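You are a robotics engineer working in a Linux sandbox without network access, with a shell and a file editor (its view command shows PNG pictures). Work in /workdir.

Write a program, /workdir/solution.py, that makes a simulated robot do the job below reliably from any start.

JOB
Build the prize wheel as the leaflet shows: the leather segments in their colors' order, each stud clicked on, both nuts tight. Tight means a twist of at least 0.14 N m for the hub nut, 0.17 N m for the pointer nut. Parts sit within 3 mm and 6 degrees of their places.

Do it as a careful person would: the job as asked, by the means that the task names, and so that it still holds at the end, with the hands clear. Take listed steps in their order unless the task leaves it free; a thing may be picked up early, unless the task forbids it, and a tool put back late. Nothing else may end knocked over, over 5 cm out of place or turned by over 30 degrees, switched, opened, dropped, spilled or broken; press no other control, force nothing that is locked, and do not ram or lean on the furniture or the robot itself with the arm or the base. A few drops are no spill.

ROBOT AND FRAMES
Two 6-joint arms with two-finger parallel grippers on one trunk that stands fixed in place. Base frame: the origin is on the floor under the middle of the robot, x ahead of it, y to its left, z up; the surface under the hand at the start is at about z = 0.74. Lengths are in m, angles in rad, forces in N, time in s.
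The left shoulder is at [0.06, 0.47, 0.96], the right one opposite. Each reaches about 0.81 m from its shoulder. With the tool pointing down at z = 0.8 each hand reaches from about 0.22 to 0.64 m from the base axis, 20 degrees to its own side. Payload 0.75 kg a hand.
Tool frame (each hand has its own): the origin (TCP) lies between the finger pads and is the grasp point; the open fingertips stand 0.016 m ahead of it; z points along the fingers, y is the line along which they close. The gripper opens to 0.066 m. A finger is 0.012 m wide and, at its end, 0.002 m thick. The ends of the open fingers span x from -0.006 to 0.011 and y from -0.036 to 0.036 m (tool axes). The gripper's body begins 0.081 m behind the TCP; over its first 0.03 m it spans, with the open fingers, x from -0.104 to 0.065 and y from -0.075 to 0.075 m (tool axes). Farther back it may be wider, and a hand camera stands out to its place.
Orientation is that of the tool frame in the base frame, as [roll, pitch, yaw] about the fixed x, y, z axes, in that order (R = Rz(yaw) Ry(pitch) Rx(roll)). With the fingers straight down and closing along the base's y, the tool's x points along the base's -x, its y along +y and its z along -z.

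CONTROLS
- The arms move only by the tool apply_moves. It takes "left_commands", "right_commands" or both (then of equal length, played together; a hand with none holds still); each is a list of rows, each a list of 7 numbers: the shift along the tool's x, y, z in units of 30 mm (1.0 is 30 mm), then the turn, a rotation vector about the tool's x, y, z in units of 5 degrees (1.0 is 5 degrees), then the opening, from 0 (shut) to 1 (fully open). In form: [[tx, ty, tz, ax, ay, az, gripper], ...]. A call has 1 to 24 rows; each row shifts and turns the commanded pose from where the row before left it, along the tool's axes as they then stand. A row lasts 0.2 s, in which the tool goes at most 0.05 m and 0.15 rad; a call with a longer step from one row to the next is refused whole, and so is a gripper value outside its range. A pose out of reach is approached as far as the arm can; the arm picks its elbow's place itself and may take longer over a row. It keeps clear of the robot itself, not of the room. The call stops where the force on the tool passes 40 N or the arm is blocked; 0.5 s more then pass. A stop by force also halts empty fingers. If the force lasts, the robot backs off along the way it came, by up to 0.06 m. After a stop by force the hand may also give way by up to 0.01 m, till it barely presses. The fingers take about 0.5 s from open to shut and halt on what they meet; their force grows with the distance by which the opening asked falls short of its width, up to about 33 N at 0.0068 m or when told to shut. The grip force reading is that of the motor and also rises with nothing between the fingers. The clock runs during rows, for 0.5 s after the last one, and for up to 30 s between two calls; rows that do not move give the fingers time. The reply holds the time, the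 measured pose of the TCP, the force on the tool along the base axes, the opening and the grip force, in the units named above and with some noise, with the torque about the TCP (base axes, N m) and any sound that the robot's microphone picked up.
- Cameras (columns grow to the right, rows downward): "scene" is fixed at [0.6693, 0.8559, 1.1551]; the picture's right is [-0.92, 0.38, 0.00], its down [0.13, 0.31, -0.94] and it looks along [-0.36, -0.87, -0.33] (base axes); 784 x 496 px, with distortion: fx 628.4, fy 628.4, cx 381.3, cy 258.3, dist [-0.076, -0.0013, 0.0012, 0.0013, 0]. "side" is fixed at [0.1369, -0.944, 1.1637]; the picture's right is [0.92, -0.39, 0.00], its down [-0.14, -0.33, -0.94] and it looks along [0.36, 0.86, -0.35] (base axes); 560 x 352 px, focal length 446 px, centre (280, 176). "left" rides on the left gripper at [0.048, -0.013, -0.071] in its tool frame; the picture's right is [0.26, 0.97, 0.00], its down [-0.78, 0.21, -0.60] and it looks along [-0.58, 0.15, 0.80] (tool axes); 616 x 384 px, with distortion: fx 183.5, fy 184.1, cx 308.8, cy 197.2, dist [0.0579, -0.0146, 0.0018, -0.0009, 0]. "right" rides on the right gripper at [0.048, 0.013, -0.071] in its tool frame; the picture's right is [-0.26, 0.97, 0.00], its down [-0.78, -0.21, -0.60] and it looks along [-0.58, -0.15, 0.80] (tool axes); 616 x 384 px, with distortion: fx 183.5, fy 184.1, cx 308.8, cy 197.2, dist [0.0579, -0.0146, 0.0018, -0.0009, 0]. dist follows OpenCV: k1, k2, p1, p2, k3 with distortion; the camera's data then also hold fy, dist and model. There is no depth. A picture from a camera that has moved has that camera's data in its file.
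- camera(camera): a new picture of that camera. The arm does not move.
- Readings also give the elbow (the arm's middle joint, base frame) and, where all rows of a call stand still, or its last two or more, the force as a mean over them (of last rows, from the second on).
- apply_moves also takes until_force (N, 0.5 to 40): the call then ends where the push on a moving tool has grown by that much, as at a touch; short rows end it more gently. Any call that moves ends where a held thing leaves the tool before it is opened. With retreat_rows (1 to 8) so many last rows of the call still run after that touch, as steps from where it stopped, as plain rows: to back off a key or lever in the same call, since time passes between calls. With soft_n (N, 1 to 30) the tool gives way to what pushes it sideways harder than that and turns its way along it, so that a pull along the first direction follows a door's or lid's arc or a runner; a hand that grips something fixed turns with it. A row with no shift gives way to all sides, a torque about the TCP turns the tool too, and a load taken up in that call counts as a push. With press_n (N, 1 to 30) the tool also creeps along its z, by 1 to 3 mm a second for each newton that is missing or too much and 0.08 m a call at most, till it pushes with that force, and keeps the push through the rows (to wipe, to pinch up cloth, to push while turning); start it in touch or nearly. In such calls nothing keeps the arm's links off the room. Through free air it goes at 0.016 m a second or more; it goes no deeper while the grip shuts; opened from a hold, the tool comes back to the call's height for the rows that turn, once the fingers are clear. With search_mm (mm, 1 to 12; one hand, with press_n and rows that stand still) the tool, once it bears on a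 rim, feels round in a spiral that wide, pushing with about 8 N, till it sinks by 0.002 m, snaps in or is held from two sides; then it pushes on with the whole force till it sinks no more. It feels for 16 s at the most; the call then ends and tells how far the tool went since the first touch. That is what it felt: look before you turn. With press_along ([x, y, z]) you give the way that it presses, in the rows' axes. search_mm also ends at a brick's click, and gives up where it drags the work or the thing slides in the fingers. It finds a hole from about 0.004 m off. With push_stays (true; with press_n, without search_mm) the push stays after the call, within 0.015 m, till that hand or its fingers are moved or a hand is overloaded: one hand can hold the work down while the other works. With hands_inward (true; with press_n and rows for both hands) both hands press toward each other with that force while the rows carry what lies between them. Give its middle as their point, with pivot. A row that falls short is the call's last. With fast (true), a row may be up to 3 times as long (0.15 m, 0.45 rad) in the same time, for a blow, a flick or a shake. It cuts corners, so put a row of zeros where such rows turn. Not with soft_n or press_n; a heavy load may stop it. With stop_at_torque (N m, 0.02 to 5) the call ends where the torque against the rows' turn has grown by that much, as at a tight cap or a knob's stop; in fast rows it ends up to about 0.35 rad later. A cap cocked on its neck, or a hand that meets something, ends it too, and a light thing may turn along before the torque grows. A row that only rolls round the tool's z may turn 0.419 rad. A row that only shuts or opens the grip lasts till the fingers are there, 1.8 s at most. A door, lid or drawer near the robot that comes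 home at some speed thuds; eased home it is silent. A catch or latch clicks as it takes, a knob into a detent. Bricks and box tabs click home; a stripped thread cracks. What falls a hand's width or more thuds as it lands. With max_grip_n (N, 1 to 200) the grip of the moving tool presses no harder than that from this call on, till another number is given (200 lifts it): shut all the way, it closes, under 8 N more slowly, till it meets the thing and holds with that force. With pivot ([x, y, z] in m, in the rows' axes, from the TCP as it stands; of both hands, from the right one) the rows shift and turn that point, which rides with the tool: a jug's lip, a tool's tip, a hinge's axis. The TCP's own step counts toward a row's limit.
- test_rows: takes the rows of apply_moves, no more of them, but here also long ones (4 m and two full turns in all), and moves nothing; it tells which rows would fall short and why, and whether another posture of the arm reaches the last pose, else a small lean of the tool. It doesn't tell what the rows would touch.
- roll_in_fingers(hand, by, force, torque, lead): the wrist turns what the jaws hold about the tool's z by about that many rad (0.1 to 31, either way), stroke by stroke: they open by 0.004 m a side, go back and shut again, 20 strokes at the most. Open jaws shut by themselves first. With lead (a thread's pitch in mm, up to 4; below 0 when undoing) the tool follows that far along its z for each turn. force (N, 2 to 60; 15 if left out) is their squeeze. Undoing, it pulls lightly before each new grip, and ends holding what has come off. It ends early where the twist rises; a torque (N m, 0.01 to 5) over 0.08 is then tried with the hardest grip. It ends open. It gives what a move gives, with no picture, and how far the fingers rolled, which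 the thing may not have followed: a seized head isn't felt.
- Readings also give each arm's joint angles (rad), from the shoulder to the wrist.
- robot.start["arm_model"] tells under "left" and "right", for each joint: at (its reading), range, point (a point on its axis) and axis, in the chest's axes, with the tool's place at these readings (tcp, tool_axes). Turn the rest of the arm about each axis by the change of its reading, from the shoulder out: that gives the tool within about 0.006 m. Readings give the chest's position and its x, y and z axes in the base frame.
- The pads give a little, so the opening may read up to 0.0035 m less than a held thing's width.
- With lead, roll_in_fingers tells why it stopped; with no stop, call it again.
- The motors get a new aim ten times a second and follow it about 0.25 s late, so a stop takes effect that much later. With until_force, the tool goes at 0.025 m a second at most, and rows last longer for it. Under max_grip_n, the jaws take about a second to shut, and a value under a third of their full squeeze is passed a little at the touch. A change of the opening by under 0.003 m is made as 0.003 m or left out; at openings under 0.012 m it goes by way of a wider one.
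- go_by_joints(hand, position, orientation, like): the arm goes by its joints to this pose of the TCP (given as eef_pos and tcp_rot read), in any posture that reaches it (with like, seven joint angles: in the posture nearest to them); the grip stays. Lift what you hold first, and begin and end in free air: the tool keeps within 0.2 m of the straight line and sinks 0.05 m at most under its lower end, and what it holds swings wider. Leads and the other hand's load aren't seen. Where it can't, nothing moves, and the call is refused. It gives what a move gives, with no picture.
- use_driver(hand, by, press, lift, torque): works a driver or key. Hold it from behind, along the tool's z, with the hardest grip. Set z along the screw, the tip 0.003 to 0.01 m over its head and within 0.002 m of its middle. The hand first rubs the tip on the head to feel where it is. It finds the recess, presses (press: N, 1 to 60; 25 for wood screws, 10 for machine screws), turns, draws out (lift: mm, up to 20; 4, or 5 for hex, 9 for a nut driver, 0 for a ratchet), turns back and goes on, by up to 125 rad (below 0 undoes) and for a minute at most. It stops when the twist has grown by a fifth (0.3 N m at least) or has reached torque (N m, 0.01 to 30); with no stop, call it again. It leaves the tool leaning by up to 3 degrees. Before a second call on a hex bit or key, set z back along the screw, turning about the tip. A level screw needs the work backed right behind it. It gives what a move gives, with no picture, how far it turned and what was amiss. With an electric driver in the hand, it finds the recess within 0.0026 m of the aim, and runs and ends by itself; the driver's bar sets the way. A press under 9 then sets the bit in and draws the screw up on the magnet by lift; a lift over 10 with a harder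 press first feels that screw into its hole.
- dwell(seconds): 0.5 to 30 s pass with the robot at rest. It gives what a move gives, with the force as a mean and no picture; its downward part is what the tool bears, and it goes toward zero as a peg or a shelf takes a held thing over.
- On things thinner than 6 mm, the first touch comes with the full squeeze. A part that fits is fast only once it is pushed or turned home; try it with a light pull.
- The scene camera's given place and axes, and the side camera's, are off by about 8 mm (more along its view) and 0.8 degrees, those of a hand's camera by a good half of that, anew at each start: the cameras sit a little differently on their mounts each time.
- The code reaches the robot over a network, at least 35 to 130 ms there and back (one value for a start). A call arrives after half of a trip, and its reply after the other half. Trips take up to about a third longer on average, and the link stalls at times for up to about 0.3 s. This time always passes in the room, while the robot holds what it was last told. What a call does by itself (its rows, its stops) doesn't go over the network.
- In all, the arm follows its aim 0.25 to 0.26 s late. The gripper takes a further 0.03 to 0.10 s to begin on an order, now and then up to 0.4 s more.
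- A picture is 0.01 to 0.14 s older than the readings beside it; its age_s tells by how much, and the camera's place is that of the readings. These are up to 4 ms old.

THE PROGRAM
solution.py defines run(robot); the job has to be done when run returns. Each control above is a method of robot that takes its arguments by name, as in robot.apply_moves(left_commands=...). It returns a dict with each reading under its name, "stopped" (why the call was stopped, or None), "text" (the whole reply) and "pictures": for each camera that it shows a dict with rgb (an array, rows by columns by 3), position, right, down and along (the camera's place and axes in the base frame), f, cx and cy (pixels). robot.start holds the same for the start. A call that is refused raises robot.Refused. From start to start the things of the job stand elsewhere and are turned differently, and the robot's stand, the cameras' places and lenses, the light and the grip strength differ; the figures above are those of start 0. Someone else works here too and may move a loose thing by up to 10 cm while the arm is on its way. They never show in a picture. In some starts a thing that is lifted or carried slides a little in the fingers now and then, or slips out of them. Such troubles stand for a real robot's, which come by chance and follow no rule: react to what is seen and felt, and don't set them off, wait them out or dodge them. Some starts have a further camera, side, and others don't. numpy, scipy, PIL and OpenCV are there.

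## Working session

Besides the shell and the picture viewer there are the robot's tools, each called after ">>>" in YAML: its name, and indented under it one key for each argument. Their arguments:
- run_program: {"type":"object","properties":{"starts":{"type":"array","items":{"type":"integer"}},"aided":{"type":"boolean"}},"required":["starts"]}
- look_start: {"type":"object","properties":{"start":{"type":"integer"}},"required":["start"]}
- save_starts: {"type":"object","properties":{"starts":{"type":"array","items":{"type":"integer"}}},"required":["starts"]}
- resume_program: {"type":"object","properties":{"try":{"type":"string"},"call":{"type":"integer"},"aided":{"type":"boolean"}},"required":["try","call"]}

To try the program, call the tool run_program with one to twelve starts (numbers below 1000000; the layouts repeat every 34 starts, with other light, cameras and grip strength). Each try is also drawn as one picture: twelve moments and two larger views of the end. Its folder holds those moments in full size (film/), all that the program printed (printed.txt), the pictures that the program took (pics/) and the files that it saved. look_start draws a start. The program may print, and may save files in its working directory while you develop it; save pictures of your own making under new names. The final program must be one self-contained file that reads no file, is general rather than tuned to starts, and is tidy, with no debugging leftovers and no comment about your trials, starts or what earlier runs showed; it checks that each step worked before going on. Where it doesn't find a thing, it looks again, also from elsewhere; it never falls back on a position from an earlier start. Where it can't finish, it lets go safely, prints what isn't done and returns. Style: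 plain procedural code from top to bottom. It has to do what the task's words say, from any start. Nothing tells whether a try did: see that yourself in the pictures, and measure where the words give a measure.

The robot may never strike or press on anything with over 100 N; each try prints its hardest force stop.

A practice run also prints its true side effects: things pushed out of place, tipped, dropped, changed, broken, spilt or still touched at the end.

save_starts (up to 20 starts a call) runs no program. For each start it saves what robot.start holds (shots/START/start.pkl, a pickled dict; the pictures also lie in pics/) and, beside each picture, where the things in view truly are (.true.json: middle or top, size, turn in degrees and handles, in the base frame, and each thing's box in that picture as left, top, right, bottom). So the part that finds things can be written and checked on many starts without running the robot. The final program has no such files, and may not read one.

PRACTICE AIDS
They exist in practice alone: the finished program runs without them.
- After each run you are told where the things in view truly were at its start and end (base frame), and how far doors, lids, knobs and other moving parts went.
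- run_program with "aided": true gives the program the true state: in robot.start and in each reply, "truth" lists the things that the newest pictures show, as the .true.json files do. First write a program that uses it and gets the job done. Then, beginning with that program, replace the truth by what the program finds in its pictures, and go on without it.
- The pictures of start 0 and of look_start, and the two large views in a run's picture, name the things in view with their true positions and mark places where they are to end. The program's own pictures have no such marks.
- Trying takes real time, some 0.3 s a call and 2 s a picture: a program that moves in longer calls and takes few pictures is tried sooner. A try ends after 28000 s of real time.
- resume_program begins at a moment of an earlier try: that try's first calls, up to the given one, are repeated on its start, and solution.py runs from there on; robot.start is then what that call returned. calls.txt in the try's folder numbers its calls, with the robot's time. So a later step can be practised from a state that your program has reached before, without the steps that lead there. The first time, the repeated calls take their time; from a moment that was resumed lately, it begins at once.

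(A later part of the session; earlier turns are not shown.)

```bash
cd /workdir && wc -l src/*.py && cat src/a_geometry.py src/b_arms.py
```

```text
   211 src/a_geometry.py
   158 src/b_arms.py
   171 src/c_edges.py
   236 src/d_search.py
    87 src/d_tiny.py
   138 src/e_survey.py
   241 src/f_motion.py
   295 src/g_plan.py
   323 src/h_handling.py
   375 src/i_job.py
   125 src/j_run.py
  2360 total
"""Builds the prize wheel with two arms, guided by the two hand cameras.

A Kalman filter holds the places of all parts together with the errors of both arms. Every picture
refines it by fitting the parts' edges. Lengths are in metres, except that shapes are written in mm.
"""
import contextlib
import itertools

import cv2
import numpy as np
from scipy.spatial import ConvexHull
from scipy.spatial.transform import Rotation

MM = 0.001
DEG = np.pi / 180
X, Y, Z = np.eye(3)


class Record:
    """Named values."""

    def __init__(self, **values):
        self.__dict__.update(values)


class Trouble(Exception):
    """A step did not work out."""


# ---------------------------------------------------------------- poses (4 x 4 matrices)

def pose(position=(0, 0, 0), rotation=np.eye(3)):
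    result = np.eye(4)
    result[:3, :3], result[:3, 3] = rotation, position
    return result


def spin(vector):
    return cv2.Rodrigues(np.asarray(vector, float))[0]


def spin_vector(rotation):
    return Rotation.from_matrix(rotation).as_rotvec()


def inverse(frame):
    return pose(-frame[:3, 3] @ frame[:3, :3], frame[:3, :3].T)


def carry(frame, points):
    return np.asarray(points) @ frame[:3, :3].T + frame[:3, 3]


def nudge(frame, step):
    """The frame shifted and turned by six numbers in its own axes."""
    return frame @ pose(step[:3], spin(step[3:]))


def gap(start, end):
    """The six numbers that nudge one frame onto another."""
    between = inverse(start) @ end
    return np.r_[between[:3, 3], spin_vector(between[:3, :3])]


def adjoint(frame):
    """Maps a small nudge of a frame to the same motion in the axes the frame is given in."""
    result = np.kron(np.eye(2), frame[:3, :3])
    result[:3, 3:] = np.cross(frame[:3, 3], frame[:3, :3].T).T
    return result


def raised(frame, height):
    return pose(height * Z) @ frame


def turned(frame, angle):
    return frame @ pose(rotation=spin(angle * Z))


def backed(frame, distance):
    return frame @ pose(-distance * Z)


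def heading(vector):
    return np.arctan2(vector[1], vector[0])


def wrap(angle, period=2 * np.pi):
    return (angle + period / 2) % period - period / 2


def lean(frame):
    """The angle between a frame's z and the vertical."""
    return np.arccos(np.clip(frame[2, 2], -1, 1))


def norm(vector):
    return np.linalg.norm(vector, axis=-1)


# ---------------------------------------------------------------- shapes (mm)

def circle(radius, corners=24, x=0.0):
    angles = np.arange(corners) * 2 * np.pi / corners
    return np.c_[x + radius * np.cos(angles), radius * np.sin(angles)]


def mirrored(half):
    return np.array(list(half) + [(x, -y) for x, y in reversed(half)], float)


def square(half, x=0.0):
    return mirrored([(x + half, half), (x - half, half)])


def rounded(outline, radius):
    points = []
    for before, corner, after in zip(np.roll(outline, 1, 0), outline, np.roll(outline, -1, 0)):
        first = heading(corner - before)
        bend = wrap(heading(after - corner) - first)
        centre = corner + spin(first * Z)[:2, :2] @ [-radius * np.tan(bend / 2), radius]
        points += [centre + radius * np.array([np.sin(a), -np.cos(a)]) for a in first + np.linspace(0, bend, 6)]
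    return np.array(points)


def level(outline, height):
    return np.c_[outline, np.full(len(outline), height)]


def prism(outline, bottom, top):
    return np.vstack([level(outline, bottom), level(outline, top)])


def lathed(profile, corners=24):
    return np.vstack([level(circle(radius, corners), height) for radius, height in profile])


def solid(pieces, holes=(), width=0.0, symmetry=0):
    """A shape made of convex pieces, with the rims of its holes as further edges.

    width is the width at which it is gripped, symmetry the number of like turns (0 if round).
    """
    hulls, ends, normals, sharp = [], [], [], []
    for points in pieces:
        points = np.asarray(points, float) * MM
        hull = ConvexHull(points)
        middle = (points.min(0) + points.max(0)) / 2
        hulls.append(Record(points=points[hull.vertices], planes=np.unique(hull.equations.round(7), axis=0),
                            middle=middle, radius=norm(points - middle).max()))
        for face, neighbours in enumerate(hull.neighbors):
            for corner, other in enumerate(neighbours):
                pair = hull.equations[[face, other], :3]
                if other > face and pair[0] @ pair[1] < 0.99999:
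                    first, last = points[np.delete(hull.simplices[face], corner)]
                    stops = np.linspace(first, last, int(norm(last - first) / 0.08) + 2)
                    for edge in zip(stops, stops[1:]):
                        ends.append(edge)
                        normals.append(pair)
                        sharp.append(pair[0] @ pair[1] < 0.6)
    for rim in holes:
        for edge in zip(rim * MM, np.roll(rim, 1, 0) * MM):
            ends.append(edge)
            normals.append([Z if rim[0, 2] > 0 else -Z] * 2)
            sharp.append(True)
    points = np.vstack([hull.points for hull in hulls])
    middle = (points.min(0) + points.max(0)) / 2
    return Record(hulls=hulls, ends=np.array(ends), normals=np.array(normals), sharp=np.array(sharp), points=points,
                  middle=middle, radius=norm(points - middle).max(), height=points[:, 2].max(),
                  width=width * MM, symmetry=symmetry, holes=[rim * MM for rim in holes])


def bored(outline, height, hole, width, symmetry):
    return solid([prism(outline, 0, height)], [level(hole, height), level(hole, 0)], width, symmetry)


TABLE, MAT = 0.740, 0.752
MAT_SIZE = np.array([0.33, 0.84])
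PIN_CIRCLE, POINTER_PIN = 66.3 * MM, 125.4 * MM
SEGMENT_ARC = [(91 * np.cos(a) - 66.3, 91 * np.sin(a)) for a in np.linspace(2, 28.1, 7) * DEG]
SHAPES = {
    'mat': solid([prism(mirrored([(165, 420), (-165, 420)]), 0, 12)], symmetry=2),
    'leaflet': solid([[(x, y, z) for x, z in ((-4, 0), (144, 260), (170, 0)) for y in (-215, 215)]], symmetry=1),
    'plinth': solid([prism(rounded(mirrored([(150, 25), (59.6, 95), (-95, 95)]), 19.7), 0, 19.4),
                     prism(circle(4.8, 12), 19.4, 79.2), prism(circle(2.6, 8), 79.2, 85.5),
                     prism(square(3.65, 125.4), 19.4, 87.3), prism(circle(2.6, 8, 125.4), 87.3, 96)], [], 9.6, 1),
    'bush': bored(circle(19, 36), 16, circle(5.2), 38, 0),
    'disc': solid([prism(circle(93, 72), 0, 7.5), prism(circle(12.7), 7.5, 34)]
                  + [prism(circle(2.85, 10, 66.3), 7.5, 30) @ spin(k * 60 * DEG * Z) for k in range(6)]
                  + [prism(mirrored([(89.2, 1), (42.6, 1)]), 7.5, 11.8) @ spin((k * 60 + 30) * DEG * Z)
                     for k in range(6)], [level(circle(5.3), 34)], 26, 6),
    'segment': bored(mirrored(SEGMENT_ARC + [(-31.3, 16.8)]), 14, circle(3.1, 16), 56, 1),
    'stud': solid([lathed([(7.5, 0), (7.5, 10), (6.9, 12.3), (5.3, 14.2), (2.9, 15.5), (0.5, 16)], 20)],
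                  [level(circle(3.1, 12), 0)], 15),
    'cover': solid([lathed([(26, 0), (26, 16.3), (7, 17.3)], 36)], [level(circle(6), 17.3), level(circle(6), 0)], 52),
    'hub nut': solid([lathed([(8, 0), (8, 7)], 16), lathed([(15, 7), (15, 18), (11, 22), (4, 24)])], width=30),
    'post': bored(square(11), 60, square(4), 22, 4),
    'arrow': bored(mirrored([(58.7, 0.3), (29.7, 12), (-11.3, 11.55)]), 10, square(4), 23.5, 1),
    'pointer nut': solid([lathed([(7, 0), (7, 7)], 16), lathed([(12.5, 7), (12.5, 13), (11.1, 15.3)], 32)],
                         [level(circle(3.4), 15.3)], 24.5),
}


# One finger in the tool's axes, with y counted outward from its pad.
BLADE = np.array([(-1.2, 0.1, 16), (8.9, 0.1, 16), (-1.2, 2.1, 16), (8.9, 2.1, 16),
                  (-27.1, 7.2, -57), (12, 7.2, -57), (-27.1, 11.8, -57), (25, 28.7, -57)])
KNUCKLE = np.array([(x + 17.5, y, z - 49.7) for x, z in circle(10.5, 10) for y in (7, 27)])
FINGER_ROOT = np.array([(x, y, z) for x, z in ((-28, -57), (24, -57), (-32, -81), (36, -81)) for y in (7, 28)])
CUBE = np.array(list(itertools.product((-1, 1), repeat=3)))
FINGER = solid([(piece[:, None] + 0.9 * CUBE).reshape(-1, 3) for piece in (BLADE, KNUCKLE, FINGER_ROOT)])
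BODY = np.array([(x, y, z) for x in (-104, 65) for y in (-75, 75) for z in (-81, -130)])
GRIPPER_CORNERS = np.vstack([BODY, [(x, y, 16) for x in (-2, 9) for y in (-36, 36)]]) * MM


# ---------------------------------------------------------------- the arms' kinematics

SIDES = {'left': -1, 'right': 1}
LINKS = np.array([np.hypot(0.0595, 0.3), 0.3, 0.1997])
KINK = np.arctan2(0.0595, 0.3)
JOINT_RANGE = np.array([[-1.5, -1.7, 0.75, -1.4, 0.25, -2.85], [1.9, 1.15, 2.9, 1.4, 2.05, 2.85]])


def chain(side, joints, links=LINKS):
    """The tool's pose from the shoulder, and the motions that its joints and link lengths cause."""
    frame, motions, stretches = np.eye(4), [], []
    for axis, angle, link in ((side * Z, joints[0], None), (Y, joints[1] + KINK, 0), (Y, joints[2] - KINK, 1),
                              (side * Z, joints[3], None), (Y, joints[4], None), (side * Z, joints[5], 2)):
        motions.append(adjoint(frame)[:, 3:] @ axis)
        frame = frame @ pose(rotation=spin(axis * angle))
        if link is not None:
            stretches.append(np.r_[frame[:3, 2], 0, 0, 0])
            frame = frame @ pose(links[link] * Z)
    return frame, np.array(motions + stretches).T


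def joints_for(side, tool, links=LINKS):
    """The joint angles that put the tool at a pose from the shoulder, with the elbow up."""
    wrist = tool[:3, 3] - links[2] * tool[:3, 2]
    bend = np.arccos(np.clip((wrist @ wrist - links[:2] @ links[:2]) / (2 * links[0] * links[1]), -1, 1))
    upper = np.arctan2(norm(wrist[:2]), wrist[2]) - heading(links[:2] @ [[1, 0], [np.cos(bend), np.sin(bend)]])
    rest = (spin(heading(wrist) * Z) @ spin((upper + bend) * Y)).T @ tool[:3, :3]
    return np.array([side * heading(wrist), upper - KINK, bend + KINK, side * heading(rest[:2, 2]),
                     np.arccos(np.clip(rest[2, 2], -1, 1)), side * np.arctan2(rest[2, 1], -rest[2, 0])])


def tool_axes(yaw, tilt=0.0, toward=None):
    """The tool pointing down with its camera looking along yaw, its tip then swung toward a heading."""
    toward = yaw if toward is None else toward
    return spin(tilt * np.array([np.sin(toward), -np.cos(toward), 0])) @ spin(yaw * Z) @ np.diag([-1.0, 1, -1])


# ---------------------------------------------------------------- the estimate of arms and things

WOBBLE = np.r_[[0.4 * MM] * 3, [0.0025] * 3]
world = Record()


def tool_reading(reply, name):
    return pose(reply[name + '_eef_pos'], Rotation.from_euler('xyz', reply[name + '_tcp_rot']).as_matrix())


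def camera_reading(picture):
    axes = Rotation.from_matrix(np.c_[picture['right'], picture['down'], picture['along']])
    return pose(picture['position'], axes.as_matrix())


def begin_estimate(start):
    world.nodes, world.things, world.hands = [], {}, {}
    world.covariance = np.zeros((0, 0))
    for name, side in SIDES.items():
        shoulder = pose([0.06, -0.47 * side, 0.96])
        base = add_node(None, shoulder, np.r_[4 * MM, 3 * MM, 3 * MM, 0.005, 0.005, 0.003])
        hand = add_node(base, np.eye(4), np.r_[[0.012] * 3, [0.04] * 3, [3 * MM] * 3])
        hand.name, hand.side, hand.shoulder, hand.errors, hand.held = name, side, shoulder, np.zeros(9), None
        hand.wobble = add_node(hand, np.eye(4), WOBBLE)
        hand.mount = inverse(tool_reading(start, name)) @ camera_reading(start['pictures'][name])
        hand.camera = add_node(hand.wobble, hand.mount, np.r_[[4 * MM] * 3, [0.008] * 3])
        hand.opening = start[name + '_grip_width']
        set_joints(hand, joints_for(side, inverse(shoulder) @ tool_reading(start, name)))
        world.hands[name] = hand


def add_node(parent, local, doubt):
    """A frame that rides on its parent, with its own errors in the filter."""
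    size = len(world.covariance)
    node = Record(parent=parent, local=local, slot=slice(size, size + len(doubt)), errors=None)
    world.covariance = np.pad(world.covariance, (0, len(doubt)))
    world.nodes.append(node)
    forget(node, doubt)
    return node


def forget(node, doubt):
    world.covariance[node.slot] = world.covariance[:, node.slot] = 0
    loosen(node, doubt)


def loosen(node, doubt, frame=None):
    """Allows for a node having moved by so much, in its own axes or in those of a frame."""
    axes = np.eye(len(doubt)) if frame is None else adjoint(inverse(place(node)) @ frame)
    world.covariance[node.slot, node.slot] += axes @ np.diag(np.square(doubt)) @ axes.T


def place(node):
    return np.eye(4) if node is None else place(node.parent) @ node.local


def middle(thing):
    return carry(place(thing), thing.shape.middle)


def sway(node):
    """How the filter's errors move a node, in base axes."""
    if node is None:
        return np.zeros((6, len(world.covariance)))
    result = sway(node.parent)
    if node.errors is None:
        result[:, node.slot] = adjoint(place(node))
    else:
        result[:, node.slot] = adjoint(place(node.parent)) @ node.motions
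    return result


def relative_sway(node, other):
    """How the filter's errors nudge a node as seen from another."""
    return adjoint(inverse(place(node))) @ (sway(node) - sway(other))


def pose_arm(hand):
    hand.local, hand.motions = chain(hand.side, hand.joints + hand.errors[:6], LINKS + hand.errors[6:])


def set_joints(hand, joints):
    hand.joints = joints
    hand.wobble.local = np.eye(4)
    forget(hand.wobble, WOBBLE)
    pose_arm(hand)


def correct(rows, misses):
    """The filter's update from measurements that are scaled to a noise of one."""
    spread = world.covariance @ rows.T
    gain = np.linalg.solve(rows @ spread + np.eye(len(rows)), spread.T).T
    world.covariance -= gain @ spread.T
    world.covariance = (world.covariance + world.covariance.T) / 2
    change = gain @ misses
    for node in world.nodes:
        if node.errors is None:
            node.local = nudge(node.local, change[node.slot])
        else:
            node.errors += change[node.slot]
            pose_arm(node)


def hang(node, parent):
    """From now on the node rides on another parent."""
    change = np.eye(len(world.covariance))
    change[node.slot] = relative_sway(node, parent)
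    world.covariance = change @ world.covariance @ change.T
    node.local, node.parent = inverse(place(parent)) @ place(node), parent


def put_thing(name, kind, frame, covariance):
    """Enters a thing into the estimate, or starts anew with it."""
    thing = world.things.setdefault(name, world.things.get(name) or add_node(None, frame, np.zeros(6)))
    thing.name, thing.kind, thing.shape, thing.parent, thing.local = name, kind, SHAPES[kind], None, frame
    thing.score, thing.seen, thing.sure, thing.mounted, thing.fast = 0.0, None, False, False, False
    forget(thing, np.zeros(6))
    world.covariance[thing.slot, thing.slot] = covariance
    return thing
```

```bash
cd /workdir && cat src/c_edges.py src/d_search.py
```

```text
# ---------------------------------------------------------------- fitting shapes to pictures

def make_view(hand, picture):
    """A picture without its distortion, with the arm's state when it was taken."""
    lens = np.array([[picture['f'], 0, picture['cx']], [0, picture.get('fy', picture['f']), picture['cy']], [0, 0, 1]])
    maps = cv2.initUndistortRectifyMap(lens, np.asarray(picture.get('dist', np.zeros(5)), float), None, lens,
                                       picture['rgb'].shape[1::-1], cv2.CV_32FC1)
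    rgb = cv2.remap(picture['rgb'].astype(np.float32), *maps, cv2.INTER_CUBIC, borderMode=cv2.BORDER_REPLICATE)
    inside = cv2.remap(np.ones(rgb.shape[:2], np.uint8), *maps, cv2.INTER_NEAREST)
    tool = inverse(hand.shoulder) @ camera_reading(picture) @ inverse(hand.mount)
    return Record(hand=hand, joints=joints_for(hand.side, tool), opening=hand.opening, lens=lens,
                  rgb=cv2.GaussianBlur(rgb, (0, 0), 0.5), inside=cv2.erode(inside, np.ones((5, 5)), borderValue=0) > 0,
                  colours=None)


def enter(view):
    """Puts the arm of the estimate where it was for a view."""
    set_joints(view.hand, view.joints)
    view.hand.opening = view.opening


def project(view, points):
    """The pixels of points that are given in the camera's axes."""
    return (points / np.maximum(points[..., 2:], 1e-3)) @ view.lens[:2].T


def finger_frames(tool, opening):
    return [tool @ pose(side * opening / 2 * Y, np.diag([1, side, 1])) for side in (1, -1)]


def blockers(view, skip=()):
    """The fingers and all known things, as shapes and frames in the camera's axes."""
    to_camera = inverse(place(view.hand.camera))
    found = [(FINGER, frame) for frame in finger_frames(inverse(view.hand.camera.local), view.opening)]
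    return found + [(thing.shape, to_camera @ place(thing)) for thing in world.things.values() if thing not in skip]


def near_rays(eye, rays, ball):
    along = np.clip(rays @ (ball.middle - eye) / np.square(rays).sum(1), 0, 1)
    return norm(eye + along[:, None] * rays - ball.middle) < ball.radius + 3 * MM


def hidden(points, bodies, margin):
    """Which points the bodies, grown by a margin, hide from the camera."""
    result = np.zeros(len(points), bool)
    for shape, frame in bodies:
        eye, rays = -frame[:3, 3] @ frame[:3, :3], points @ frame[:3, :3]
        if not near_rays(eye, rays, shape).any():
            continue
        for hull in shape.hulls:
            near = near_rays(eye, rays, hull)
            slope = rays[near] @ hull.planes[:, :3].T + 1e-12
            reach = (margin - hull.planes[:, 3] - hull.planes[:, :3] @ eye) / slope
            result[near] |= np.where(slope < 0, reach, 0).max(1) < np.where(slope > 0, reach, 1).min(1).clip(max=0.995)
    return result


def visible_edges(view, shape, frame, others):
    """Points along the edges of a shape that the view shows, and the edges' directions."""
    eye = -frame[:3, 3] @ frame[:3, :3]
    facing = np.einsum('ej,ekj->ek', eye - shape.ends[:, 0], shape.normals) > 0
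    ends = shape.ends[(facing[:, 0] != facing[:, 1]) | (facing[:, 0] & shape.sharp)]
    span = ends[:, 1] - ends[:, 0]
    lengths = norm(np.cross(span, ends[:, 0] - eye)) / norm(ends - eye).prod(1) * view.lens[0, 0]
    totals = np.cumsum(lengths)
    stations = np.arange(0.5, totals[-1], max(1.5, totals[-1] / 600))
    edge = np.searchsorted(totals, stations)
    points = ends[edge, 1] - span[edge] * ((totals[edge] - stations) / lengths[edge])[:, None]
    seen = carry(frame, points)
    column, row = np.clip(project(view, seen).round(), 0, np.array(view.inside.shape[::-1]) - 1).astype(int).T
    keep = view.inside[row, column] & (seen[:, 2] > 0.02)
    own = ~hidden(seen, [(shape, frame)], -0.15 * MM)
    keep &= own
    keep[keep] = ~hidden(seen[keep], others, 0.0)
    return points[keep], span[edge][keep], keep.sum() / max(own.sum(), 1)


def find_edges(view, pixels, across, reach):
    """How far along `across` the picture has an edge near each pixel, and how strong it is."""
    steps = np.arange(-reach - 1, reach + 1.01, 0.5)
    line = pixels[:, None] + steps[:, None] * across[:, None]
    along = (across @ [[0, 1], [-1, 0]])[:, None]
    profile = sum(cv2.remap(view.rgb, (line + shift * along).astype(np.float32), None, cv2.INTER_CUBIC,
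                            borderMode=cv2.BORDER_REPLICATE) for shift in (-0.8, 0, 0.8)) / 3
    slope = norm(profile[:, 2:] - profile[:, :-2])
    before, here, after = slope[:, :-2], slope[:, 1:-1], slope[:, 2:]
    merit = ((here >= before) & (here > after)) * np.minimum(here, 40) * np.exp(-1.5 * (steps[2:-2] / reach) ** 2)
    best = np.arange(len(pixels)), merit.argmax(1)
    bend = np.minimum(before[best] - 2 * here[best] + after[best], -1e-6)
    offset = np.clip(0.25 * (before[best] - after[best]) / bend, -0.5, 0.5)
    return steps[2:-2][best[1]] + offset, here[best] * (merit[best] > 0)


def edge_rows(view, frame, points, spans):
    """The pixels of edge points, the directions across the edges, and how far nudges move them that way."""
    seen = carry(frame, points)
    pixels = project(view, seen)
    tangents = project(view, carry(frame, points + 1e-3 * spans)) - pixels
    across = tangents @ [[0, 1], [-1, 0]] / (norm(tangents)[:, None] + 1e-12)
    pull = (across @ view.lens[:2] - (across * pixels).sum(1)[:, None] * Z) / seen[:, 2:] @ frame[:3, :3]
    return pixels, across, np.c_[pull, np.cross(points, pull)]


def fit_shape(view, shape, frame, expected, doubt, others, reaches):
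    """Moves a shape, given in the camera's axes, onto the picture's edges; doubt is expected's covariance."""
    stiffness = np.linalg.inv(doubt + 1e-12 * np.eye(6))
    for reach in reaches:
        points, spans, shown = visible_edges(view, shape, frame, others)
        if len(points) < 10:
            return None
        pixels, across, rows = edge_rows(view, frame, points, spans)
        offsets, strengths = find_edges(view, pixels, across, reach)
        step = np.zeros(6)
        for _ in range(4):
            weights = np.minimum(strengths / 20, 1) ** 2 / (1 + ((offsets - rows @ step) / (0.35 * reach)) ** 2)
            weights *= 1 / (0.3 * reach) ** 2 / (3 + len(points) / 40)
            step = np.linalg.solve(rows.T @ (rows * weights[:, None]) + stiffness,
                                   rows.T @ (weights * offsets) + stiffness @ gap(frame, expected))
        frame, offsets = nudge(frame, step), offsets - rows @ step
    packed = np.linalg.qr(np.c_[rows, offsets] * np.sqrt(weights)[:, None], mode='r')[:6]
    score = np.mean(np.minimum(strengths / 12, 1) / (1 + (offsets / 0.8) ** 4))
    return Record(frame=frame, rows=packed[:, :6], misses=packed[:, 6], score=score, shown=shown, count=len(points))


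def absorb(view, thing, sighting):
    """Lets the filter learn from a fitted shape, unless it contradicts what is known."""
    camera = view.hand.camera
    expected = inverse(place(camera)) @ place(thing)
    period = 2 * np.pi / thing.shape.symmetry if thing.shape.symmetry else 1e-3
    turn = pose(rotation=spin(round(heading((inverse(sighting.frame) @ expected)[:, 0]) / period) * period * Z))
    rows = sighting.rows @ adjoint(turn) @ relative_sway(thing, camera)
    misses = sighting.misses - sighting.rows @ adjoint(turn) @ gap(sighting.frame @ turn, expected)
    surprise = misses @ np.linalg.solve(rows @ world.covariance @ rows.T + np.eye(6), misses)
    if surprise < 60:
        correct(rows, misses)
    return surprise < 60


def track(view, thing):
    """Fits a known thing where it is expected. Tells whether the view bears it out, or None if it can't tell."""
    riders = [other for other in world.things.values() if other.parent is thing and thing.kind == 'disc']
    shape = thing.shape
    if riders:
        shape = solid([hull.points / MM for hull in shape.hulls]
                      + [carry(rider.local, rider.shape.points) / MM for rider in riders])
    expected = inverse(place(view.hand.camera)) @ place(thing)
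    rows = relative_sway(thing, view.hand.camera)
    doubt = rows @ world.covariance @ rows.T
    others = blockers(view, [thing] + riders)
    points, spans, shown = visible_edges(view, shape, expected, others)
    if len(points) < 15 or shown < 0.3 and len(points) < 80:
        return None
    sizes, axes = np.linalg.eigh(doubt)
    root = axes * np.sqrt(sizes.clip(0))
    effects = edge_rows(view, expected, points, spans)[2] @ root
    ways = np.linalg.svd(effects, full_matrices=False)[2]
    moves = np.percentile(abs(effects @ ways.T), 90, axis=0)
    reaches = [reach for reach in (9, 6, 4) if reach < 2.5 * norm(moves)] + [3, 2, 1.5]
    starts = [nudge(expected, root @ way * side * pixels / move) for pixels in (7, 14, 21, 28) for side in (1, -1)
              for way, move in zip(ways[:3], moves) if pixels < 2.2 * move]
    best = None
    for start in [expected] + starts[:12]:
        fit = fit_shape(view, shape, start, expected, doubt, others, reaches)
        if fit and (best is None or fit.score > best.score):
            best = fit
        if best and best.score > 0.85:
            break
    thing.score = best.score if best else 0.0
    return bool(thing.score > (0.45 if riders or thing.kind == 'stud' else 0.55) and absorb(view, thing, best))


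# ---------------------------------------------------------------- finding parts by their colour

# Brightness, red over green and green over blue, as logarithms relative to the mat: mean and Cholesky factor.
COLOURS = {
    'mat': ((-0.01, 0.00, 0.00), (0.097, -0.001, 0.015, 0.001, -0.001, 0.015)),
    'wood': ((0.03, 0.29, 0.48), (0.171, -0.032, 0.035, -0.047, 0.049, 0.054)),
    'slate': ((-0.57, -0.04, 0.04), (0.362, 0.035, 0.033, 0.023, -0.001, 0.021)),
    'brown': ((-0.51, 0.39, 0.41), (0.318, -0.008, 0.070, -0.002, 0.106, 0.058)),
    'silver': ((-0.01, 0.09, 0.07), (0.482, -0.006, 0.068, 0.028, 0.027, 0.033)),
    'orange': ((-0.33, 0.73, 0.57), (0.383, -0.065, 0.113, -0.042, 0.174, 0.087)),
    'red': ((-0.72, 1.09, 0.12), (0.390, -0.131, 0.205, 0.019, 0.021, 0.036)),
    'green': ((-0.64, -0.38, 0.45), (0.387, 0.083, 0.103, -0.031, -0.071, 0.041)),
    'black': ((-1.10, 0.14, 0.08), (0.442, 0.003, 0.045, 0.027, 0.021, 0.036)),
    'yellow': ((-0.38, 0.35, 1.22), (0.294, -0.013, 0.045, -0.130, 0.110, 0.220)),
    'blue': ((-0.53, -0.23, -0.34), (0.341, 0.064, 0.088, 0.043, 0.066, 0.034)),
    'cream': ((0.16, 0.17, 0.28), (0.311, -0.008, 0.036, -0.001, 0.017, 0.025)),
}


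def tones_of(view):
    return np.log(cv2.GaussianBlur(view.rgb, (0, 0), 0.6).clip(0) + 8) @ np.float32(
        [[1 / 3, 1, 0], [1 / 3, -1, 1], [1 / 3, 0, -1]])


def mat_tone(tones, rough):
    """The mat's colour among some pixels, of which the darker ones show shadows or the plinth."""
    alike = tones[(abs(tones - rough) < [0.5, 0.05, 0.05]).all(-1)]
    if len(alike) < 1500:
        return rough
    return np.median(alike[alike[:, 0] > np.percentile(alike[:, 0], 80) - 0.2], 0)


def learn_cast(views):
    """Learns how the mat looks to a camera from the middle of the work area."""
    tones, grid = [], np.dstack(np.meshgrid(np.arange(330, 580, 3), np.arange(-250, 250, 3), [MAT / MM])) * MM
    for view in views:
        enter(view)
        seen = carry(inverse(place(view.hand.camera)), grid)
        pixels = project(view, seen).astype(np.float32)
        shown = cv2.remap(open_pixels(view, blockers(view), 9), pixels, None, cv2.INTER_NEAREST) > 0
        tones.append(cv2.remap(tones_of(view), pixels, None, cv2.INTER_NEAREST)[shown & (seen[..., 2] > 0.02)])
    tones = np.vstack(tones)
    views[0].hand.mat_tone = mat_tone(tones, np.median(tones[tones[:, 0] > np.median(tones[:, 0])], 0))


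def colour_map(view):
    """The name of each pixel's colour."""
    if view.colours is None:
        tones = tones_of(view)
        tones -= mat_tone(tones[view.inside], view.hand.mat_tone)
        glaring, unclipped = view.rgb[..., 0] > 245, tones.copy()
        unclipped[glaring, 0] = 0.2
        unclipped[glaring, 1] = np.maximum(tones[glaring, 1], 0.6 * tones[glaring, 2])
        costs = []
        for mean, spread in COLOURS.values():
            factor = np.zeros((3, 3), np.float32)
            factor[np.tril_indices(3)] = spread
            scaled = (np.array([tones, unclipped]) - np.float32(mean)) @ np.linalg.inv(factor).T
            costs.append(np.einsum('hijk,hijk->hij', scaled, scaled).min(0) / 2 + np.log(factor.diagonal()).sum())
        view.colours = np.argmin(costs, 0).astype(np.uint8)
    return view.colours


def paint(view, shape, frame, canvas, corner=(0, 0)):
    """Fills a shape's silhouette into a part of the picture."""
    for hull in shape.hulls:
        seen = carry(frame, hull.points)
        if seen[:, 2].max() > 0.01:
            pixels = (project(view, seen) - corner).clip(-8000, 8000)
            cv2.fillConvexPoly(canvas, cv2.convexHull((pixels * 4).astype(np.int32)), 1, cv2.LINE_8, 2)
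    return canvas


def spot(view, pixels, height):
    """Where the rays of pixels meet a level plane, and how deep in the picture that is."""
    camera = place(view.hand.camera)
    rays = (pixels - view.lens[:2, 2]) / view.lens.diagonal()[:2] @ camera[:3, :2].T + camera[:3, 2]
    depth = (height - camera[2, 3]) / np.minimum(rays[..., 2], -1e-3)
    return camera[:3, 3] + depth[..., None] * rays, depth


def pixel_grid(view):
    return np.dstack(np.indices(view.inside.shape, np.float32)[::-1])


def disk(size):
    return cv2.getStructuringElement(cv2.MORPH_ELLIPSE, (size, size))


def open_pixels(view, bodies, margin):
    """The mask of the pixels that none of the bodies covers."""
    taken = (~view.inside).astype(np.uint8)
    for body in bodies:
        paint(view, *body, taken)
    return 1 - cv2.dilate(taken, disk(margin))


def on_mat(points, margin=0.0):
    """Whether points lie over the mat, at least a margin inside its edge."""
    return (abs(carry(inverse(place(world.things['mat'])), points)[..., :2]) < MAT_SIZE / 2 - margin).all(-1)


def wheel():
    """The big parts that show where the wheel stands, the lowest first."""
    return [thing for thing in map(world.things.get, ('plinth', 'disc', *SEGMENTS, 'cover'))
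            if thing and (thing.mounted or thing.kind == 'plinth')]


def mounted(kind):
    return [thing for thing in world.things.values() if thing.kind == kind and thing.mounted]


def floor_height(points):
    """The height of what lies under points: the table, the mat or a part of the wheel."""
    if 'mat' not in world.things:
        return MAT
    heights = np.where(on_mat(points), MAT, TABLE)
    for thing in wheel():
        frame, slab = place(thing), thing.shape.hulls[0]
        near = thing.sure & (norm((points - carry(frame, slab.middle))[..., :2]) < slab.radius)
        if near.any():
            inner = carry(inverse(frame), points[near]) * [1, 1, 0] + slab.middle[2] * Z
            inside = (inner @ slab.planes[:, :3].T + slab.planes[:, 3]).max(-1) < 0
            heights[near] = np.where(inside, round(frame[2, 3] + 2 * slab.middle[2], 3), heights[near])
    return heights[()]


def in_work_area(points):
    """Leaves out what lies beyond the table or far from the mat."""
    inside = (points[..., 0] > 0.17) & (points[..., 0] < 0.82) & (abs(points[..., 1]) < 0.78)
    if 'mat' in world.things:
        offset = points - place(world.things['mat'])[:3, 3]
        inside &= (offset[..., 0] > -MAT_SIZE[0] / 2 - 0.05) & (abs(offset[..., 1]) < 0.58)
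    return inside


def stances(kind, tumbled):
    """The ways in which a part may rest, as rotations."""
    symmetry = SHAPES[kind].symmetry
    yaws = np.arange(0, 360 / symmetry, 15) * DEG if symmetry else [0]
    found = [spin(yaw * Z) for yaw in yaws]
    if tumbled and kind in ('bush', 'post', 'hub nut'):
        found += [spin(yaw * Z) @ spin(90 * DEG * Y) for yaw in np.arange(0, 360, 22.5) * DEG]
    if tumbled and kind == 'hub nut':
        found.append(spin(np.pi * X))
    return found


def rested(shape, rotation, point):
    """The pose of a shape that lies with its middle over a point."""
    position = point - rotation @ shape.middle
    position[2] = floor_height(point) - (shape.points @ rotation[2]).min()
    return pose(position, rotation)


def resting_doubt(shape, frame, shift=0.03, turn=0.4):
    """The covariance of a part's pose that its resting on the mat or the table leaves."""
    outline = carry(frame, shape.points)
    if 'mat' not in world.things:
        height, tilt = 5 * MM, 0.03
    elif outline[:, 2].min() > MAT + 0.01:
        height, tilt = 6 * MM, 0.25
    elif on_mat(carry(frame, shape.middle), 6 * MM) or not on_mat(outline, -4 * MM).any():
        height, tilt = 0.3 * MM, 0.003
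    else:
        height, tilt = 6 * MM, 0.15
    if abs(wrap(lean(frame), 90 * DEG)) > 5 * DEG:
        tilt = 0.15
    axes = adjoint(inverse(frame) @ pose(carry(frame, shape.middle)))
    return axes @ np.diag(np.square([shift, shift, height, tilt, tilt, turn])) @ axes.T


def cover_blob(view, shape, rotation, point, blob, free, corner):
    """Slides a shape's silhouette onto a patch of colour. Gives how well they agree, and the pose."""
    to_camera = inverse(place(view.hand.camera))
    for _ in range(4):
        frame = rested(shape, rotation, point)
        full = paint(view, shape, to_camera @ frame, np.zeros_like(blob), corner)
        size = 2 * int(2 + 0.15 * np.sqrt(np.count_nonzero(full))) + 1
        near = cv2.dilate(full, np.ones((size, size))) & blob
        own, other = cv2.moments(full & free), cv2.moments(near)
        if min(own['m00'], other['m00']) < 12:
            return 0.0, frame
        centres = np.array([[m['m10'] / m['m00'], m['m01'] / m['m00']] for m in (own, other)]) + corner
        point = point + np.diff(spot(view, centres, carry(frame, shape.middle)[2])[0], axis=0)[0]
    shared = np.count_nonzero(full & near)
    return shared / (own['m00'] + other['m00'] - shared), frame


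def patch_of(view, colour, scale, radius):
    """The mask of a colour, with the holes filled that a bore or a gleam leaves in a part of that radius."""
    blob = (colour_map(view) == list(COLOURS).index(colour)).astype(np.uint8)
    blob = cv2.morphologyEx(cv2.morphologyEx(blob, cv2.MORPH_OPEN, np.ones((2, 2))), cv2.MORPH_CLOSE, disk(5))
    holes = cv2.connectedComponents(1 - blob, connectivity=4)[1]
    return blob | (np.bincount(holes.ravel(), scale.ravel() ** -2.0)[holes] < 0.6 * radius ** 2)


def search(view, kind, colour, skip, floor, tumbled, around):
    """The sightings of a kind of part at about a floor's height that the view holds, apart from known things."""
    shape, camera = SHAPES[kind], place(view.hand.camera)
    others = blockers(view, list(skip) + [world.things.get('mat')])
    free = open_pixels(view, others, 3)
    ground, depth = spot(view, pixel_grid(view), floor + shape.height / 2)
    scale, girth = view.lens[0, 0] / depth, np.ptp(shape.points, axis=0)[:2].min()
    blob = patch_of(view, colour, scale, shape.radius) & free
    thickness = cv2.distanceTransform(blob, cv2.DIST_L2, 5) / scale
    cores = in_work_area(ground) & (norm(ground - camera[:3, 3]) < 1.7 * (camera[2, 3] - MAT))
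    cores &= (thickness == cv2.dilate(thickness, disk(7))) & (thickness < 1.5 * shape.radius)
    if around is not None:
        cores &= norm(ground[..., :2] - around[:2]) < 0.04
    found = []
    for _ in range(8):
        row, column = np.unravel_index((thickness * cores).argmax(), cores.shape)
        if not cores[row, column] or thickness[row, column] < 0.25 * girth:
            break
        cores &= norm(ground - ground[row, column]) > shape.radius
        span = int(3 * shape.radius * scale[row, column])
        corner = np.maximum([column - span, row - span], 0)
        window = np.s_[corner[1]:row + span, corner[0]:column + span]
        covers = [cover_blob(view, shape, rotation, ground[row, column], blob[window], free[window], corner)
                  for rotation in stances(kind, tumbled)]
        covers = [(overlap - 0.2 * (lean(frame) > 0.1), frame) for overlap, frame in covers if overlap > 0.45]
        reaches = [r for r in (12, 9, 6, 4) if r < 0.3 * shape.radius * scale[row, column]] + [3, 2, 2, 1.5]
        fits = []
        for overlap, frame in sorted(covers, key=lambda cover: -cover[0])[:4]:
            start, rows = inverse(camera) @ frame, adjoint(inverse(frame)) @ sway(view.hand.camera)
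            doubt = resting_doubt(shape, frame) + rows @ world.covariance @ rows.T
            fit = fit_shape(view, shape, start, start, doubt, others, reaches)
            if fit and fit.shown > 0.4 and fit.score > 0.5:
                fit.view, fit.rest, fit.point = view, frame, carry(camera @ fit.frame, shape.middle)
                fit.merit = fit.score + 0.5 * overlap + 0.2 * fit.shown
                fits.append(fit)
        found += sorted(fits, key=lambda fit: -fit.merit)[:1]
    return found
```

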